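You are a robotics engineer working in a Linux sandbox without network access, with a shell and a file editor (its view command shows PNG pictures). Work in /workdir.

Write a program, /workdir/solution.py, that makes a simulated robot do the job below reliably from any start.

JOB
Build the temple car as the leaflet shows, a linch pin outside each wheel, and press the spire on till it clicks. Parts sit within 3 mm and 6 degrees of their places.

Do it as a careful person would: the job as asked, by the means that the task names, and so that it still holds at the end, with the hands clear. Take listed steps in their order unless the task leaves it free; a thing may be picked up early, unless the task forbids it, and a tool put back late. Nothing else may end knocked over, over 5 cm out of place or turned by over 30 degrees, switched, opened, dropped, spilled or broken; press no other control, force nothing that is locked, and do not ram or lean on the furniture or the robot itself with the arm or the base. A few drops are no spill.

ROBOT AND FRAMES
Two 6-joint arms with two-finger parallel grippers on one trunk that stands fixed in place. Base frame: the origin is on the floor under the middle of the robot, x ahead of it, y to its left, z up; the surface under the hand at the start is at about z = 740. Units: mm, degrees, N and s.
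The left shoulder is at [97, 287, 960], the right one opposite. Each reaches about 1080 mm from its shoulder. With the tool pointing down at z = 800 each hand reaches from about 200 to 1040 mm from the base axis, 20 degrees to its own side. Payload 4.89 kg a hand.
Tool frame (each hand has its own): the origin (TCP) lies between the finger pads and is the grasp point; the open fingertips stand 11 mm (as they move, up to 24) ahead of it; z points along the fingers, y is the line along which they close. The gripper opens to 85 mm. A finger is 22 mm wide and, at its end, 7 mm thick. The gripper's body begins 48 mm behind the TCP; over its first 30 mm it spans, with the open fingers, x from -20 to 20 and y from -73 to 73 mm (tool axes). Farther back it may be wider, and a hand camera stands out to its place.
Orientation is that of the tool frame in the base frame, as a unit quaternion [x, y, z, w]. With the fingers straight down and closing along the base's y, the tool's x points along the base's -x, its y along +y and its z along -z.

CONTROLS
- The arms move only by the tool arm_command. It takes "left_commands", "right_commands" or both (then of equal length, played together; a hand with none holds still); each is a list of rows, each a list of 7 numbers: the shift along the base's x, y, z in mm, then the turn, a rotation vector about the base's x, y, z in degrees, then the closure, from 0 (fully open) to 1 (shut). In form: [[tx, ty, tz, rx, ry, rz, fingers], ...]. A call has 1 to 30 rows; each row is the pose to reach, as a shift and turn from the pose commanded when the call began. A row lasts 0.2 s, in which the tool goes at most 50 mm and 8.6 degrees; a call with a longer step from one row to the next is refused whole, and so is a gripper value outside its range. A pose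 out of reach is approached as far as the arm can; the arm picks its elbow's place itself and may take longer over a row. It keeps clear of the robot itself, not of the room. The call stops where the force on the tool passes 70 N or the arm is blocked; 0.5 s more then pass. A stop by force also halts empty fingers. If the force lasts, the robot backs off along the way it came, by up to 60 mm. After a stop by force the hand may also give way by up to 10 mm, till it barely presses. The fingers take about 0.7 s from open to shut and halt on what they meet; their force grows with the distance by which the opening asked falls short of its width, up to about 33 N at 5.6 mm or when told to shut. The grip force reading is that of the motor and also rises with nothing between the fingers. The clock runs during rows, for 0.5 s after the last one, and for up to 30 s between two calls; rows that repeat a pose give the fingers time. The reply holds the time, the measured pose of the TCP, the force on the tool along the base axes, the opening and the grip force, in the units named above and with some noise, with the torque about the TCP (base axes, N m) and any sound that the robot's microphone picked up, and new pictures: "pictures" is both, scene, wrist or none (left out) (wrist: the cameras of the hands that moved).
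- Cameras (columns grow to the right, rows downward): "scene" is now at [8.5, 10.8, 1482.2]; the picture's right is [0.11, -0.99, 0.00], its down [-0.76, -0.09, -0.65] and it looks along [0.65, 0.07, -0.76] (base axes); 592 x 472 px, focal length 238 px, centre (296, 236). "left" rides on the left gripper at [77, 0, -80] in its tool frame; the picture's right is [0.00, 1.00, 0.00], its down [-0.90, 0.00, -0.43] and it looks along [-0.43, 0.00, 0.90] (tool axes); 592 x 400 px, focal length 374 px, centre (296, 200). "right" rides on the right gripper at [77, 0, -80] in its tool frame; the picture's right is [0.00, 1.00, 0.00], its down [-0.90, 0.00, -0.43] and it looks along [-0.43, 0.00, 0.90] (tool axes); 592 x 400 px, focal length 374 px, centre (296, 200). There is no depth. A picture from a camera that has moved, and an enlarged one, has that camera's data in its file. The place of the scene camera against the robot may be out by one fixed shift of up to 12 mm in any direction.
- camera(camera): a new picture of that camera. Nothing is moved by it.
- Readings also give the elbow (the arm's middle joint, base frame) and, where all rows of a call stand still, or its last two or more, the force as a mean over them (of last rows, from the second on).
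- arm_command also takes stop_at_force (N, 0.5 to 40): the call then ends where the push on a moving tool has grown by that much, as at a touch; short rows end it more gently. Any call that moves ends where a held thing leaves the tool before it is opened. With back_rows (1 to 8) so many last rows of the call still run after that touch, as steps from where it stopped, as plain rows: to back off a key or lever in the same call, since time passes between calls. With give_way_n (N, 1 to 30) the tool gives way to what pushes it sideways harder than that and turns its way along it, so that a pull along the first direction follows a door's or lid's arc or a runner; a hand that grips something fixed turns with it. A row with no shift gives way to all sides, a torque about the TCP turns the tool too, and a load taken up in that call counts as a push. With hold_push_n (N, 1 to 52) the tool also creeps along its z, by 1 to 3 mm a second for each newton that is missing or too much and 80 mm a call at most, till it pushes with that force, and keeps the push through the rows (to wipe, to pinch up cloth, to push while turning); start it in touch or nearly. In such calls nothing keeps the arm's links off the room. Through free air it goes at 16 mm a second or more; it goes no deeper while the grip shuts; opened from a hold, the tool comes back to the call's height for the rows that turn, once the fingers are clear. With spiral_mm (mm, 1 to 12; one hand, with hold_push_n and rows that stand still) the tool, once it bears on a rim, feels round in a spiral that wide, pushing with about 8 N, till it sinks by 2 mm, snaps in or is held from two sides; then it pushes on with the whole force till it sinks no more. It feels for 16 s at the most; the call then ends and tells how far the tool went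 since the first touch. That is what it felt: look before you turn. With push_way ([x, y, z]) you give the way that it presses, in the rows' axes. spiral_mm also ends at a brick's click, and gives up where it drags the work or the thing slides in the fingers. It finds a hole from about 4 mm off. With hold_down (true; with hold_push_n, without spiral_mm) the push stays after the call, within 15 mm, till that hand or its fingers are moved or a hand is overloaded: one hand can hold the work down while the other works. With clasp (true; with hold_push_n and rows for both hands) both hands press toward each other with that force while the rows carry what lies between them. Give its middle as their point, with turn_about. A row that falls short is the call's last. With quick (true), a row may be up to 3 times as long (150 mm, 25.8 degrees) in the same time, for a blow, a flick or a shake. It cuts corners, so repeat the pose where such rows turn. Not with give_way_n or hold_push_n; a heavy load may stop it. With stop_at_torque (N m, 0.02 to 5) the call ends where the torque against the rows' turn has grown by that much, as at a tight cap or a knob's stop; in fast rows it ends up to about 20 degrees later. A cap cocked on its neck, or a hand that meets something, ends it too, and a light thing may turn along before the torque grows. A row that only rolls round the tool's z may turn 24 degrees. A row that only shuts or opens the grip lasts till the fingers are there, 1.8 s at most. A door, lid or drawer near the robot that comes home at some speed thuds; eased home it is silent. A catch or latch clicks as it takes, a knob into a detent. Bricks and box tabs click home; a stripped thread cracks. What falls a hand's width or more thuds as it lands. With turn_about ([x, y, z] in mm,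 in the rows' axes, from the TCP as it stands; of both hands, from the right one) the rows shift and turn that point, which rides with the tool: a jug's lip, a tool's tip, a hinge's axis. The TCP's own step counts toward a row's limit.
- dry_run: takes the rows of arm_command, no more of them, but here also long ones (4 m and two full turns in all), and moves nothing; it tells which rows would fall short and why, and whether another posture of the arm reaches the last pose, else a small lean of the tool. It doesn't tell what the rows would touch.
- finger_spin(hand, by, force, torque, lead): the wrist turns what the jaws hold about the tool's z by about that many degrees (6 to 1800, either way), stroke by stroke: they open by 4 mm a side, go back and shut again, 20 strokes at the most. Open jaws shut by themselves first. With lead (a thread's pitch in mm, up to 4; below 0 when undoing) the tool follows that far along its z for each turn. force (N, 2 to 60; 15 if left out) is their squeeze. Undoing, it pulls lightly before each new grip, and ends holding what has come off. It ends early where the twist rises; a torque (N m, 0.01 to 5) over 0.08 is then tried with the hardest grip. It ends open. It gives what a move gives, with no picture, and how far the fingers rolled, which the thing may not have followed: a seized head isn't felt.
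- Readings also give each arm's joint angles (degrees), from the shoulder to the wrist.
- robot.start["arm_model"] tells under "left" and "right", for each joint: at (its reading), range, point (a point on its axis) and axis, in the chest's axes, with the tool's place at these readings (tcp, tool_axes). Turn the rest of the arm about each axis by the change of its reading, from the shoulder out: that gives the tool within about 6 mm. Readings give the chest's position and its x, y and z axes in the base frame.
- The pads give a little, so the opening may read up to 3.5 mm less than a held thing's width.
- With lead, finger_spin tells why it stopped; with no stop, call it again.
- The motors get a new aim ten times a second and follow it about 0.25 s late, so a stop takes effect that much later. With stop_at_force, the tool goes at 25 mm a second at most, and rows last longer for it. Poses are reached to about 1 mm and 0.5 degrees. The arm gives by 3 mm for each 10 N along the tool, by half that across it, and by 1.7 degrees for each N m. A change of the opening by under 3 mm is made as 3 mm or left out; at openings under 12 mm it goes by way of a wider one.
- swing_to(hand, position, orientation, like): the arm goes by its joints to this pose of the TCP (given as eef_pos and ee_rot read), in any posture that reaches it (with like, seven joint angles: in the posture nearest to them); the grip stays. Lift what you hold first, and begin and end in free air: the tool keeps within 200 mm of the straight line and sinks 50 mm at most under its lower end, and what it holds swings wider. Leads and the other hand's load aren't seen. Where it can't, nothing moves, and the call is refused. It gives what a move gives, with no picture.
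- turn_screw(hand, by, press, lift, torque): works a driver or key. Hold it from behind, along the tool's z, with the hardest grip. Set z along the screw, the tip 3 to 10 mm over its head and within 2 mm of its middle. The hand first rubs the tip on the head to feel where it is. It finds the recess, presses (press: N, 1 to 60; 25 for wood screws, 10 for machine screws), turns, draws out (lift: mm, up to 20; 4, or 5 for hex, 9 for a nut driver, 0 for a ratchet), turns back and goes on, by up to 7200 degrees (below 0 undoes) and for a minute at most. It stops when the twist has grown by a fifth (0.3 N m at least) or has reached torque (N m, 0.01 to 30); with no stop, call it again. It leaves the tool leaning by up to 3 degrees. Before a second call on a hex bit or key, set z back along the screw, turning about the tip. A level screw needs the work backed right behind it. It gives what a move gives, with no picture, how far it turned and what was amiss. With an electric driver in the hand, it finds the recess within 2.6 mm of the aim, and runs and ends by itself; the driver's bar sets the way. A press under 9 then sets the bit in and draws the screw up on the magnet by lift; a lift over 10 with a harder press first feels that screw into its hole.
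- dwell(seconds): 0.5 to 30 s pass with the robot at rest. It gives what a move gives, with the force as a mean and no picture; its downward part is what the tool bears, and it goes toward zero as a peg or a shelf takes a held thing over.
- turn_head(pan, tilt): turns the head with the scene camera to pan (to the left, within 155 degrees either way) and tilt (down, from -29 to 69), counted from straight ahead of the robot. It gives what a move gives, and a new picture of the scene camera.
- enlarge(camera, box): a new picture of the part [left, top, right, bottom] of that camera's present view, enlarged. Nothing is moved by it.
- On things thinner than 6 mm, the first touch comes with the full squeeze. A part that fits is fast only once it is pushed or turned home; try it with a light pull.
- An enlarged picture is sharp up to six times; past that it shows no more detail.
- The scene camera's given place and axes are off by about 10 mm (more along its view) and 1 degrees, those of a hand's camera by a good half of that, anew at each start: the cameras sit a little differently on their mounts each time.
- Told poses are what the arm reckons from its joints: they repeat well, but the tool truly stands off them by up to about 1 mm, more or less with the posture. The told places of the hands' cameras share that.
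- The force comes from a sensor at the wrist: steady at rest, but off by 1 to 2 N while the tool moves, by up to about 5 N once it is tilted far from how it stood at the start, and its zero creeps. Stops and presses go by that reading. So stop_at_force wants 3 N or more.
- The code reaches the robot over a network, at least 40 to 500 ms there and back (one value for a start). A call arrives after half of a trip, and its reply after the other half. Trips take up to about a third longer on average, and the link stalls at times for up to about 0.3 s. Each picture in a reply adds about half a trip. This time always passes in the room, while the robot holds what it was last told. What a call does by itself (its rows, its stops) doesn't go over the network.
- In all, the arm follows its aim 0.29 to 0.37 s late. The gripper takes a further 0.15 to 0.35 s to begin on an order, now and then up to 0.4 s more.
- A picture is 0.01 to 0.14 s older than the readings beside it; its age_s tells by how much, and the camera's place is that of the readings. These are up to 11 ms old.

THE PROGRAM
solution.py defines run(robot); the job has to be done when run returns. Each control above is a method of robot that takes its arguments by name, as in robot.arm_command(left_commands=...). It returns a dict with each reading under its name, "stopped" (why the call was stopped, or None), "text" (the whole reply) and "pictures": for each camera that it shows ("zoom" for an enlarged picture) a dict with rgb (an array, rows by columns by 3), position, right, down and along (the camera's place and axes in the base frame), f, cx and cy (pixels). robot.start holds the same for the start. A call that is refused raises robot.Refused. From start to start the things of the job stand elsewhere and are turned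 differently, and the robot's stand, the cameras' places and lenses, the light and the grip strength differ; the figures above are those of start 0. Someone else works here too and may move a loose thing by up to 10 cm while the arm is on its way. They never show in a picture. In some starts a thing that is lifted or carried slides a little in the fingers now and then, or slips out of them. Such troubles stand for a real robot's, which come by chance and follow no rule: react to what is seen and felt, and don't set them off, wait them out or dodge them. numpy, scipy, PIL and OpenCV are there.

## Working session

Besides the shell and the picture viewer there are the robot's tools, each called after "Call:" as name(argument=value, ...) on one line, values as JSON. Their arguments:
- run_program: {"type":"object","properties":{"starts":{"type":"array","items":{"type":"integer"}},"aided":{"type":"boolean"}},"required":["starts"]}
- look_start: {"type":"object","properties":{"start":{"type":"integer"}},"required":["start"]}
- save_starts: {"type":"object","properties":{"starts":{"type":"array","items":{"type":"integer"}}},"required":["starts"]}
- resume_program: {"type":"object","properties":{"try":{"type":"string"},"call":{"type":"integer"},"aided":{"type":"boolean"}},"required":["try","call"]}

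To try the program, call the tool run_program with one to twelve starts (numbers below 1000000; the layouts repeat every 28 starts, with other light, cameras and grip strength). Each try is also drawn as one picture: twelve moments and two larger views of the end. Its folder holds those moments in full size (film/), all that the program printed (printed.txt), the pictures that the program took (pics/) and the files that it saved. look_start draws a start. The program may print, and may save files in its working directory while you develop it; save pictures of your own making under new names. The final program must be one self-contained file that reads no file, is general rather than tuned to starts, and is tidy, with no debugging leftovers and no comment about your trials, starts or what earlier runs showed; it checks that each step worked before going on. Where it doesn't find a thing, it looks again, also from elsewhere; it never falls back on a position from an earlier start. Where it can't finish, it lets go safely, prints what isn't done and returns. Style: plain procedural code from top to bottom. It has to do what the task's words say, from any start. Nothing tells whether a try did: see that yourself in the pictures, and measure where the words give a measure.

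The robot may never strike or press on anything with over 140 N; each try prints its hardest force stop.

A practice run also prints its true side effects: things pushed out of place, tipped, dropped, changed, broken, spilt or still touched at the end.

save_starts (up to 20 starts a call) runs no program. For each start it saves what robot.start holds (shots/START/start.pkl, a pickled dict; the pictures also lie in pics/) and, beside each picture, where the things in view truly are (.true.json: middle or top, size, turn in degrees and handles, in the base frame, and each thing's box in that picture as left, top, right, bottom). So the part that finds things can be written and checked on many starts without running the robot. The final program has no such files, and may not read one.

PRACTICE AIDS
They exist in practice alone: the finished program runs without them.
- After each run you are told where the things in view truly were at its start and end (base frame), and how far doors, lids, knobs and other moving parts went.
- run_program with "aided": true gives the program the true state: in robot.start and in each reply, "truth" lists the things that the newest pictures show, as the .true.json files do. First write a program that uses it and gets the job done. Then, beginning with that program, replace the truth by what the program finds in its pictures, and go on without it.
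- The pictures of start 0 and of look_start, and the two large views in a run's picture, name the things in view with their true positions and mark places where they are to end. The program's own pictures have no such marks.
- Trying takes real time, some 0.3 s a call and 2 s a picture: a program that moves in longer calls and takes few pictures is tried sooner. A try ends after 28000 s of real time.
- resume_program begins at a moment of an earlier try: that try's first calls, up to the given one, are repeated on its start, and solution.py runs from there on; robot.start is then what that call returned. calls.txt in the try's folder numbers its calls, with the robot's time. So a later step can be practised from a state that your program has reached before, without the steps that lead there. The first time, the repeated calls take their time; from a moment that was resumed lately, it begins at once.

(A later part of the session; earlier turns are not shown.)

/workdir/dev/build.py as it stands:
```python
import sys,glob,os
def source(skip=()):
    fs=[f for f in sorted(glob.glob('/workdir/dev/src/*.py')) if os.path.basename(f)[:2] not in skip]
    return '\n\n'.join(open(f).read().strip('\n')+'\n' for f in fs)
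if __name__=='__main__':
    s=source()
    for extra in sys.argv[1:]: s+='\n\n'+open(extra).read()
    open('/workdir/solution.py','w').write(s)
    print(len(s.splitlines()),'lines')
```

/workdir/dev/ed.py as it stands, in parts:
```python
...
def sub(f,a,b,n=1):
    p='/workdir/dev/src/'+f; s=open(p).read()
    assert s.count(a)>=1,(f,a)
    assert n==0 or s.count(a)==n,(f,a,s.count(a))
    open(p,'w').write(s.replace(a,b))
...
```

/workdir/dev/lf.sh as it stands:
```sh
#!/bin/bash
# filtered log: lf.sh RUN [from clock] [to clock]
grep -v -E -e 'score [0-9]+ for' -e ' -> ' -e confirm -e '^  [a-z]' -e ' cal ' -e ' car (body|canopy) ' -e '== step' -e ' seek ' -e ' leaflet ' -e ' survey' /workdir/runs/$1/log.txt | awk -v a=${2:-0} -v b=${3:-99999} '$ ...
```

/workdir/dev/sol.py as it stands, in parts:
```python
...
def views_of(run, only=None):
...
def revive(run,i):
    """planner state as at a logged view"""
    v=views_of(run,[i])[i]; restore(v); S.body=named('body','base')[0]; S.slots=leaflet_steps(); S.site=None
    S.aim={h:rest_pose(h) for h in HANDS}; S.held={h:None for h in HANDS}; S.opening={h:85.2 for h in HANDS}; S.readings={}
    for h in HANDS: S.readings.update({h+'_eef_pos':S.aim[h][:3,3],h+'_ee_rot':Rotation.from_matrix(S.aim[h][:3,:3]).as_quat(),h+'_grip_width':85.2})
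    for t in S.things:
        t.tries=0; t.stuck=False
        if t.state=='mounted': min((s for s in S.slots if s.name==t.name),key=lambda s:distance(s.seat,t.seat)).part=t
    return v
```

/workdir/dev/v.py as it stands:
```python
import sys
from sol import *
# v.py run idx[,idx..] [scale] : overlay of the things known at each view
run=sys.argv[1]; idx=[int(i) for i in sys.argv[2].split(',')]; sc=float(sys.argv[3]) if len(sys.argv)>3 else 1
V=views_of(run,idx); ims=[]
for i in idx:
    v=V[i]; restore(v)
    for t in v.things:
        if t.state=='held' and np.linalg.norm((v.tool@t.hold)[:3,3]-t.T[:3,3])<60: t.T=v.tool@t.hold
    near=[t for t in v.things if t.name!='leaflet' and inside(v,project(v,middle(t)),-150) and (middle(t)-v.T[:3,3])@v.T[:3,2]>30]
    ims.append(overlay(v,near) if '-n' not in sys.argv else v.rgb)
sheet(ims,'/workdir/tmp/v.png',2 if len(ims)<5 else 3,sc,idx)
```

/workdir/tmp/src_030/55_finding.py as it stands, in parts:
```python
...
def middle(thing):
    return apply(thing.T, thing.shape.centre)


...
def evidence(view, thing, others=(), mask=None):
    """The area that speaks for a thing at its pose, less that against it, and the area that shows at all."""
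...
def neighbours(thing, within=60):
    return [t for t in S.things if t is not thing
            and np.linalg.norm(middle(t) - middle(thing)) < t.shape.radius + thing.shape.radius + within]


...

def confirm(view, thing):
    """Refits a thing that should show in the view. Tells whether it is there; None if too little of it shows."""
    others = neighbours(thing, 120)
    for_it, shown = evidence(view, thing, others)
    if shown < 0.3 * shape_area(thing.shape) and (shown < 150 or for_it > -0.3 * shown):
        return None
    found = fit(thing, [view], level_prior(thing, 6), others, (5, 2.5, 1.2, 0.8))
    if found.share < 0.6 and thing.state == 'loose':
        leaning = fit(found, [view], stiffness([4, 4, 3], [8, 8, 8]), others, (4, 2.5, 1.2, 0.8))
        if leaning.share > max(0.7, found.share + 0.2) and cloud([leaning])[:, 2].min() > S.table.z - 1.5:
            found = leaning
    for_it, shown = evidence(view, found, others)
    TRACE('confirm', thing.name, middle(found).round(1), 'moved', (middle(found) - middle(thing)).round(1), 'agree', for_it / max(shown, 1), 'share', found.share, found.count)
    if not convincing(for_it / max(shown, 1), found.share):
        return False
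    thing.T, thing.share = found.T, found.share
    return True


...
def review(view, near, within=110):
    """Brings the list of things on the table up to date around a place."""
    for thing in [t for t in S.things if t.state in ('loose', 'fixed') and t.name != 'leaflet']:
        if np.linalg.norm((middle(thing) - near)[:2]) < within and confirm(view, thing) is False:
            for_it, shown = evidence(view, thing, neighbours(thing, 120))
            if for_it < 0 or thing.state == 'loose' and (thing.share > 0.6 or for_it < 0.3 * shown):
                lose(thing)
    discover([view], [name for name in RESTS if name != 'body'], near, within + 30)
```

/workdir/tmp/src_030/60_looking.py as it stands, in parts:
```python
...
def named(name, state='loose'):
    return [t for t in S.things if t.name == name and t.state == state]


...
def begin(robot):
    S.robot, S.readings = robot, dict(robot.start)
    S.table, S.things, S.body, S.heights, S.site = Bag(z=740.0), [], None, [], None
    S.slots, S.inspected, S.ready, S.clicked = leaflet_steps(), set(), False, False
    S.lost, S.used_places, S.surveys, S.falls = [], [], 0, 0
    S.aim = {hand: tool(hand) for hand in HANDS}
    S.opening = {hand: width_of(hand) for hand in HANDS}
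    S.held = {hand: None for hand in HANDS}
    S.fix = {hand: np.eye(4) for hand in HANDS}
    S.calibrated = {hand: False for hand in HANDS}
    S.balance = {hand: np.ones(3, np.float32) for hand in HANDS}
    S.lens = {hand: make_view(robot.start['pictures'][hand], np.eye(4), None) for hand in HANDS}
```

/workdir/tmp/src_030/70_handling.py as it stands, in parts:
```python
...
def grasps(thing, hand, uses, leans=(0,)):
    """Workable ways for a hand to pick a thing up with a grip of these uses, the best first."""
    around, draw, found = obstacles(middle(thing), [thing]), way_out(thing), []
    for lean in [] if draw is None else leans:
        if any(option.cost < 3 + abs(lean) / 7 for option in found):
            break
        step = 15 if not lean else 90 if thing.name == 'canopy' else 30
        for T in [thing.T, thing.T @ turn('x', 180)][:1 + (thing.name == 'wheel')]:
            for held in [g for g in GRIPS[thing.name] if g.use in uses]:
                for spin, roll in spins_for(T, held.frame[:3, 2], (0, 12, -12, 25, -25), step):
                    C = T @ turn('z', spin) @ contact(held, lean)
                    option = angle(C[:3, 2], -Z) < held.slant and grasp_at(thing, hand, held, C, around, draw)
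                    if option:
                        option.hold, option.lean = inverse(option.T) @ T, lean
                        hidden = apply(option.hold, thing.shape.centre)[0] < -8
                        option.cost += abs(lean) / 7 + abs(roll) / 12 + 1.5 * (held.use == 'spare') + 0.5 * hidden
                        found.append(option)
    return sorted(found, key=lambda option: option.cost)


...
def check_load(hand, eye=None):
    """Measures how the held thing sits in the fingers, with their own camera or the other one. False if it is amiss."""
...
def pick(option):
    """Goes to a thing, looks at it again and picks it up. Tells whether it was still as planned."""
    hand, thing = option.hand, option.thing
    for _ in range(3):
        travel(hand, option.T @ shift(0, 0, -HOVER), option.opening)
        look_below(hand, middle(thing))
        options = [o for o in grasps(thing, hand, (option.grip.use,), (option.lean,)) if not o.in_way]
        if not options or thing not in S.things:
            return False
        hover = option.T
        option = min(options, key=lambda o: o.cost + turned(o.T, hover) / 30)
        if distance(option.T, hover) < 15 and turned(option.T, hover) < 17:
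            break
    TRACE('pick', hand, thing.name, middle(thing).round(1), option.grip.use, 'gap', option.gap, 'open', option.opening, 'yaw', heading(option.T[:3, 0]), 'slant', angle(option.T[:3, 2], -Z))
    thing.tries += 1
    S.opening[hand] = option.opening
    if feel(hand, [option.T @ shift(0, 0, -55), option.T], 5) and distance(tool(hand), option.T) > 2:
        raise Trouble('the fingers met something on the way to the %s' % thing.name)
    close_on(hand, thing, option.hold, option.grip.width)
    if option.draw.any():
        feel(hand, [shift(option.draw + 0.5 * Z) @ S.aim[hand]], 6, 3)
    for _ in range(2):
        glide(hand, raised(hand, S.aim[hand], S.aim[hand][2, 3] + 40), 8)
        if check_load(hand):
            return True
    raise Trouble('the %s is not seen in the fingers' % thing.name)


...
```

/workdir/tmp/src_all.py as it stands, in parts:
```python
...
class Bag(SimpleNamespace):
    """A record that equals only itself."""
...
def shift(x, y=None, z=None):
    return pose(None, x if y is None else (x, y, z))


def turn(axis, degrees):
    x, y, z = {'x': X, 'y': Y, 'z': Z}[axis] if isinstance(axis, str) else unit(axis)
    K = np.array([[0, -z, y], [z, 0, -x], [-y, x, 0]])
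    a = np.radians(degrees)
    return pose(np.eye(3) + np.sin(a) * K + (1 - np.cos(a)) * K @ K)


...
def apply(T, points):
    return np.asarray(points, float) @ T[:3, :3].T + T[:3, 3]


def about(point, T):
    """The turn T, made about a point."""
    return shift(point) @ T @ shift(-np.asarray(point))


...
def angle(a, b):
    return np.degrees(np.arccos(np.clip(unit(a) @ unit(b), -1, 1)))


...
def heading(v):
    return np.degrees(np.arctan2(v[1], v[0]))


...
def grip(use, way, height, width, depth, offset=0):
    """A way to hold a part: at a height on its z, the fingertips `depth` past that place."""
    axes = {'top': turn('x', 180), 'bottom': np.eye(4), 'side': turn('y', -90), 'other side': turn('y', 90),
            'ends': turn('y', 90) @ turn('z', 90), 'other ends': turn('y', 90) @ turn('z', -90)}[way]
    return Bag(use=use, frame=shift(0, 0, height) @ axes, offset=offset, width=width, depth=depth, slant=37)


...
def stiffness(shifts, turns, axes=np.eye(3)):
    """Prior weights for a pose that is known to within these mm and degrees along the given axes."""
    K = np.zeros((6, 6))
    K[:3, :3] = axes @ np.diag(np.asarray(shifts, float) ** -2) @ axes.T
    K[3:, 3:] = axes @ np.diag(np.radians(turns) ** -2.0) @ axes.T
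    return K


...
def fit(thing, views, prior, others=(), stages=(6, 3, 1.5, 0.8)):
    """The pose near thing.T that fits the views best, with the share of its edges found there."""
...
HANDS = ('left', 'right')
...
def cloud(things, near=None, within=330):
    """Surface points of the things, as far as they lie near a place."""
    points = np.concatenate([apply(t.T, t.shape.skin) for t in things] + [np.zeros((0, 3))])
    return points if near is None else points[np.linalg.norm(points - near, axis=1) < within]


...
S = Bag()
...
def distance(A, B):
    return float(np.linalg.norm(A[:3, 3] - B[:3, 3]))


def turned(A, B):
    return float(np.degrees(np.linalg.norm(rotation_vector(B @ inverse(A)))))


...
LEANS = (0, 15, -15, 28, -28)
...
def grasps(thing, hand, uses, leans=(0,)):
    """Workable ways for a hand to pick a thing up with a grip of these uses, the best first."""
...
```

View /workdir/tmp/v.png

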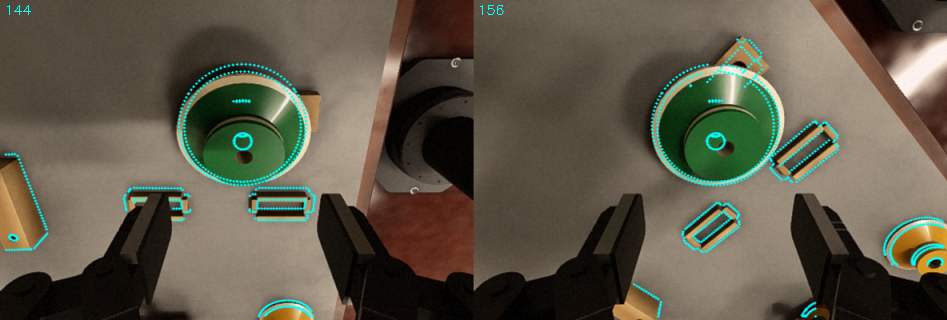

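```bash
cd /workdir/dev; T=$(grep "has slipped" ../runs/030_start117/log.txt | head -1 | awk '{print int($1)}'); W=120 ./lf.sh 030_start117 $((T-22)) $((T+150)) | grep -v -E " meeting " | head -20; T=$(grep "0 mm on the canopy" ../runs/030_start117/log.txt | head -1 | awk '{print int($1)}'); awk -v t=$T '$1>t-12 && $1<t+40' ../runs/030_start117/log.txt | grep -E "canopy" | cut -c1-125 | head -7
```

```text
 335.9 c141 v51 pick right wheel [592.7 168.4 768.8] mount gap 6.49 open 68.5 yaw -34.51 slant 12.0
 345.6 c145 v52 load right right wheel share 0.77 308 moved [ 0.43 -0.04 0.09] [ 0. 0.09 -0.22] w 57.6
 348.9 c147 v53 mount right wheel 1 gap 2.99 yaw -0.81
 353.7 c148 v53 TROUBLE the wheel has slipped out of the fingers 
 380.7 c161 v59 seated wheel 1 None
 380.7 c161 v59 move aside urn [834. -80. 756.] 1
 380.7 c161 v59 move aside wheel [824. -82. 769.] 2
 438.1 c174 v65 seated wheel 1 None
 467.3 c187 v71 seated wheel 1 None
 495.9 c200 v77 seated wheel 1 None
1263.5 c525 v193 confirm canopy [925.5 315.1 795. ] moved [-0.3 -1.4  0. ] agree 0.95 share 0.93 273
1263.5 c525 v193 pick left canopy [925.5 315.1 795. ] mount gap 40.0 open 21 yaw 146.16 slant 0.0
1271.5 c528 v193 TROUBLE the fingers shut to 0 mm on the canopy 
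1277.8 c531 v194 == step canopy
1282.2 c533 v195 confirm canopy [928.1 315.4 795. ] moved [2.6 0.2 0. ] agree -0.51 share 0.03 288
1282.2 c533 v195 canopy 1.0 [863. 344. 795.] score 4674 for 5056 of 5216 share 1.0 202
1282.2 c533 v195 -> canopy
```

```bash
cd /workdir/dev; export OMP_NUM_THREADS=1; cat > /tmp/a.py <<'E'
from ed import *
sub('55_finding.py','''def confirm(view, thing):''','''def fit_leaning(view, thing, others):
    """The best fit for a thing that does not lie flat, but has one side raised by something else."""
    centre, starts = middle(thing), [thing.T]
    sight = view.T[:3, 3] - centre
    for yaw in range(0, 360, 60):
        T = about(centre, turn(turn('z', yaw)[:3, 0], 14)) @ thing.T
        starts.append(shift(sight / sight[2] * (S.table.z - apply(T, thing.shape.skin)[:, 2].min())) @ T)
    fits = [fit(Bag(shape=thing.shape, T=T), [view], stiffness([4, 4, 3], [8, 8, 8]), others, (4, 2.5, 1.2, 0.8))
            for T in starts]
    return max(fits, key=lambda found: found.share * (cloud([found])[:, 2].min() > S.table.z - 1.5))


def confirm(view, thing):''')
sub('55_finding.py','''        leaning = fit(found, [view], stiffness([4, 4, 3], [8, 8, 8]), others, (4, 2.5, 1.2, 0.8))
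''','''        leaning = fit_leaning(view, found, others)
''')
sub('55_finding.py','''    if found.share < 0.6 and thing.state == 'loose':''','''    if found.share < 0.6 and thing.state == 'loose' and for_it > 0:''')
sub('55_finding.py','''            if for_it < 0 or thing.state == 'loose' and (thing.share > 0.6 or for_it < 0.3 * shown):
''','''            if for_it < -0.6 * shown or thing.state == 'loose' and (thing.share > 0.6 or for_it < 0.3 * shown):
''')
sub('70_handling.py','''                        found.append(option)
    return sorted(found, key=lambda option: option.cost)
''','''                        option.cost += 1.5 * sum(distance(option.T, F) < 15 and turned(option.T, F) < 50
                                                 for F in S.failed_grasps)
                        found.append(option)
    return sorted(found, key=lambda option: option.cost)
''')
sub('70_handling.py','''    thing.tries += 1
    S.opening[hand] = option.opening
''','''    thing.tries += 1
    S.failed_grasps.append(option.T)
    S.opening[hand] = option.opening
''')
sub('70_handling.py','''        if check_load(hand):
            return True
''','''        if check_load(hand):
            S.failed_grasps.pop()
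            return True
''')
sub('60_looking.py','S.lost, S.used_places, S.surveys, S.falls = [], [], 0, 0','S.lost, S.used_places, S.failed_grasps, S.surveys, S.falls = [], [], [], 0, 0')
E
python3 - < /tmp/a.py; sed -i 's/S.slots=leaflet_steps(); S.site=None/S.slots=leaflet_steps(); S.site=None; S.failed_grasps=[]; S.used_places=[]; S.lost=[]/' sol.py
cat > /tmp/a.py <<'E'
import sol,time
from sol import *
for k in (144,146,148,152,154):
    v=revive('030_start121',k); t=named('green tier')[0]; t0=time.time()
    r=confirm(v,t); print(k,r,middle(t).round(1),angle(t.T[:3,2],Z).round(1),round(t.share,2),'%.1fs'%(time.time()-t0))
for k in (141,142,143):
    v=revive('030_start121',k)
    for t in [t for t in S.things if t.name=='pillar rack' and abs(middle(t)[1]+280)<30]: print(k,'rack',confirm(v,t),evidence(v,t,neighbours(t,120)).round())
E
python3 - < /tmp/a.py
```

```text
144 True [ 616.  -261.4  762.5] 14.2 0.86 0.3s
146 True [ 616.5 -260.6  762.4] 13.8 0.86 0.3s
148 True [ 616.6 -259.6  761.7] 13.5 0.85 0.3s
152 True [ 617.2 -257.7  761.2] 13.0 0.87 0.3s
154 True [ 617.7 -257.1  761.2] 12.9 0.87 0.3s
141 rack None [0. 0.]
142 rack False [-842. 2955.]
```

```bash
cd /workdir/dev; export OMP_NUM_THREADS=1; awk '$1>350 && $1<640' ../runs/030_start117/log.txt | grep -E "TROUBLE|move aside|pick|shove|put down|site|slid|suspect|perched|-> (wheel|urn)|confirm (wheel|urn) \[8[23]" | sed -e 's/  */ /g' | cut -c1-118 | head -32; cat > /tmp/a.py <<'E'
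from sol import *
idx=list(range(52,90))
vs=views_of('030_start117',idx); seen=set()
for k in idx:
    for t in vs[k].truth or []:
        if ('wheel' in t['name'] or 'urn' in t['name']) and 'rack' not in t['name']:
            s=(t['name'],tuple(np.round(np.array(t['centre'])/4)),round(t['tilt']/5))
            if s not in seen: print(k,vs[k].clock,t['name'],t['centre'],t['tilt'])
            seen.add(s)
E
python3 - < /tmp/a.py
```

```text
 353.7 c148 v53 TROUBLE the wheel has slipped out of the fingers 
 359.2 c152 v55 -> urn
 363.5 c154 v56 confirm urn [834.3 -80.1 755.8] moved [ 2.8 -0.3 -0. ] agree 0.71 share 0.48 58
 363.5 c154 v56 -> wheel
 380.7 c161 v59 -> wheel
 380.7 c161 v59 move aside urn [834. -80. 756.] 1
 380.7 c161 v59 move aside wheel [824. -82. 769.] 2
 413.3 c163 v60 confirm wheel [824. -80.7 768.8] moved [0.4 1.1 0. ] agree 0.33 share 0.15 232
 416.4 c165 v61 confirm urn [835.8 -91.6 755.8] moved [ 1.6 -11.6 0. ] agree -0.2 share 0.23 57
 438.1 c174 v65 -> wheel
 442.9 c176 v66 confirm wheel [823.8 -81.7 768.8] moved [ 2.1 -5.1 0. ] agree 0.33 share 0.16 235
 467.3 c187 v71 -> wheel
 471.9 c189 v72 confirm wheel [823.7 -81.4 768.8] moved [ 1.8 -4.8 0. ] agree 0.36 share 0.15 233
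 495.9 c200 v77 -> wheel
 500.6 c202 v78 confirm wheel [823.8 -81.4 768.8] moved [ 2. -4.8 0. ] agree 0.33 share 0.17 233
 525.0 c213 v83 -> wheel
 529.7 c215 v84 confirm wheel [823.4 -81.8 768.8] moved [ 1.8 -5.2 0. ] agree 0.31 share 0.16 234
 553.8 c226 v89 -> wheel
 558.6 c228 v90 confirm wheel [823.9 -81.8 768.8] moved [ 2.4 -5.3 0. ] agree 0.31 share 0.17 233
 582.8 c239 v95 -> wheel
 587.4 c241 v96 confirm wheel [823.1 -81.8 768.8] moved [ 1.6 -5.1 0. ] agree 0.29 share 0.15 233
 611.8 c252 v101 -> wheel
 611.8 c252 v101 TROUBLE no hand can get at the place of the wheel 
 615.8 c254 v102 site (array([-20., 80., 0.]), 24.000000000000004, np.float64(10.249747416749022), False, ['wheel'])
 615.8 c254 v102 move aside wheel [822. -77. 769.] 2
 624.3 c256 v103 confirm wheel [823.4 -80.1 768.8] moved [ 1.8 -3.2 0. ] agree 0.25 share 0.14 238
 624.3 c256 v103 site (array([-20., 80., 0.]), 24.000000000000004, np.float64(1.4), False, [])
52 345.6 car wheel [594.0, 168.0, 809.0] 0
52 345.6 car wheel [789.0, 0.0, 771.0] 0
52 345.6 car wheel [675.0, -90.0, 771.0] 3
52 345.6 car wheel [676.0, 2.0, 771.0] 1
52 345.6 little brass urn [910.0, -180.0, 765.0] 0
53 348.9 car wheel [697.0, -46.0, 931.0] 12
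53 348.9 car wheel [675.0, -90.0, 771.0] 0
54 356.1 car wheel [832.0, -79.0, 769.0] 48
55 359.2 car wheel [675.0, -91.0, 771.0] 1
```

```bash
cd /workdir/dev; export OMP_NUM_THREADS=1; python3 v.py 030_start117 56,60,65,66 0.8;  awk '$1>620 && $1<760' ../runs/030_start117/log.txt | grep -E "TROUBLE|move aside|pick|shove|put down|site|slid|-> (wheel|urn)|confirm (wheel|urn) \[8[23]" | sed -e 's/  */ /g' | cut -c1-118 | head -12
```

```text
 624.3 c256 v103 confirm wheel [823.4 -80.1 768.8] moved [ 1.8 -3.2 0. ] agree 0.25 share 0.14 238
 624.3 c256 v103 site (array([-20., 80., 0.]), 24.000000000000004, np.float64(1.4), False, [])
 650.7 c267 v106 slid True False [ 0.22 -0.89 0. ] 0.39
 650.7 c267 v106 site (array([0., 0., 0.]), 0.0, np.float64(6.4), False, [])
 654.1 c269 v107 -> wheel
 659.2 c271 v108 pick right wheel [812.2 -65.2 750.8] give gap 24.46 open 68.5 yaw 150.0 slant 0.0
 752.2 c308 v121 pick left pin [814. 227.1 745.7] give gap 13.93 open 15.8 yaw 178.46 slant 0.0
```

View /workdir/tmp/v.png

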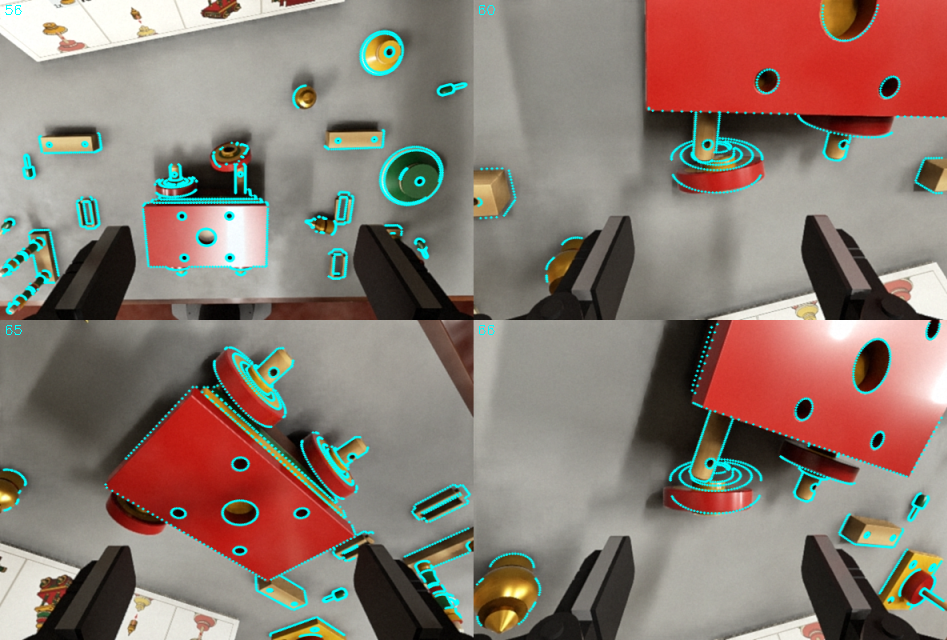

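```bash
cd /workdir/dev; export OMP_NUM_THREADS=1; cat > /tmp/a.py <<'E'
from ed import *
sub('55_finding.py','''    for yaw in range(0, 360, 60):
        T = about(centre, turn(turn('z', yaw)[:3, 0], 14)) @ thing.T
''','''    for tilt, yaw in product((14, 35), heading(thing.T[:3, 2]) + np.arange(90, 450, 60)):
        T = about(centre, turn(turn('z', yaw)[:3, 0], tilt)) @ thing.T
''')
E
python3 - < /tmp/a.py
cat > /tmp/a.py <<'E'
import sol,time
from sol import *
for k in (60,66,72,78,103):
    v=revive('030_start117',k); t=min(named('wheel'),key=lambda t:np.linalg.norm(middle(t)-(824,-82,769))); t0=time.time()
    L=fit_leaning(v,t,neighbours(t,120)); print('  raw',middle(L).round(1),angle(L.T[:3,2],Z).round(1),round(L.share,2),L.count)
    r=confirm(v,t); print(k,r,middle(t).round(1),angle(t.T[:3,2],Z).round(1),round(t.share,2),'%.1fs'%(time.time()-t0))
    if r and k==66:
        for uses,leans in ((('mount','give'),(0,)),(('mount','give','spare'),LEANS)):
            print([(h,o.grip.use,o.lean,round(o.cost,1)) for h in HANDS for o in grasps(t,h,uses,leans)[:1]])
E
python3 - < /tmp/a.py
```

```text
  raw [824.8 -81.3 768.5] 97.4 0.23 205
60 False [823.6 -81.8 768.8] 90.0 0 1.3s
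  raw [821.4 -81.9 767. ] 127.6 0.12 274
66 False [821.6 -76.5 768.8] 90.0 0 1.1s
  raw [822.5 -81.4 766.5] 123.2 0.13 268
72 False [821.8 -76.6 768.8] 90.0 0 1.1s
  raw [833.3 -75.2 764.3] 71.8 0.96 69
78 False [821.8 -76.5 768.8] 90.0 0 1.0s
  raw [822.8 -83.4 768.2] 91.0 0.15 222
103 False [821.6 -76.9 768.8] 90.0 0 1.0s
```

```bash
cd /workdir; ls; wc -l dev/src/*.py; ls runs | tail -15
```

```text
dev
mont.py
pics
runs
shots
showtruth.py
solution.py
start0
tmp
    23 dev/src/00_head.py
     3 dev/src/05_trace.py
   230 dev/src/10_geometry.py
   138 dev/src/20_parts.py
   205 dev/src/30_vision.py
   149 dev/src/40_arms.py
   206 dev/src/50_motion.py
   382 dev/src/55_finding.py
   316 dev/src/60_looking.py
   452 dev/src/70_handling.py
   177 dev/src/75_site.py
   393 dev/src/80_mounting.py
   124 dev/src/90_job.py
  2798 total
028_start94
028_start95
029_start92
030_start112
030_start113
030_start114
030_start115
030_start116
030_start117
030_start118
030_start119
030_start120
030_start121
030_start96
030_start97
```

```bash
cd /workdir; diff -r tmp/src_030 dev/src
```

```text
diff -r tmp/src_030/55_finding.py dev/src/55_finding.py
328a329,340
> def fit_leaning(view, thing, others):
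>     """The best fit for a thing that does not lie flat, but has one side raised by something else."""
>     centre, starts = middle(thing), [thing.T]
>     sight = view.T[:3, 3] - centre
>     for tilt, yaw in product((14, 35), heading(thing.T[:3, 2]) + np.arange(90, 450, 60)):
>         T = about(centre, turn(turn('z', yaw)[:3, 0], tilt)) @ thing.T
>         starts.append(shift(sight / sight[2] * (S.table.z - apply(T, thing.shape.skin)[:, 2].min())) @ T)
>     fits = [fit(Bag(shape=thing.shape, T=T), [view], stiffness([4, 4, 3], [8, 8, 8]), others, (4, 2.5, 1.2, 0.8))
>             for T in starts]
>     return max(fits, key=lambda found: found.share * (cloud([found])[:, 2].min() > S.table.z - 1.5))
> 
> 
336,337c348,349
<     if found.share < 0.6 and thing.state == 'loose':
<         leaning = fit(found, [view], stiffness([4, 4, 3], [8, 8, 8]), others, (4, 2.5, 1.2, 0.8))
---
>     if found.share < 0.6 and thing.state == 'loose' and for_it > 0:
>         leaning = fit_leaning(view, found, others)
368c380
<             if for_it < 0 or thing.state == 'loose' and (thing.share > 0.6 or for_it < 0.3 * shown):
---
>             if for_it < -0.6 * shown or thing.state == 'loose' and (thing.share > 0.6 or for_it < 0.3 * shown):
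diff -r tmp/src_030/60_looking.py dev/src/60_looking.py
309c309
<     S.lost, S.used_places, S.surveys, S.falls = [], [], 0, 0
---
>     S.lost, S.used_places, S.failed_grasps, S.surveys, S.falls = [], [], [], 0, 0
diff -r tmp/src_030/70_handling.py dev/src/70_handling.py
94a95,96
>                         option.cost += 1.5 * sum(distance(option.T, F) < 15 and turned(option.T, F) < 50
>                                                  for F in S.failed_grasps)
203a206
>     S.failed_grasps.append(option.T)
212a216
>             S.failed_grasps.pop()
```

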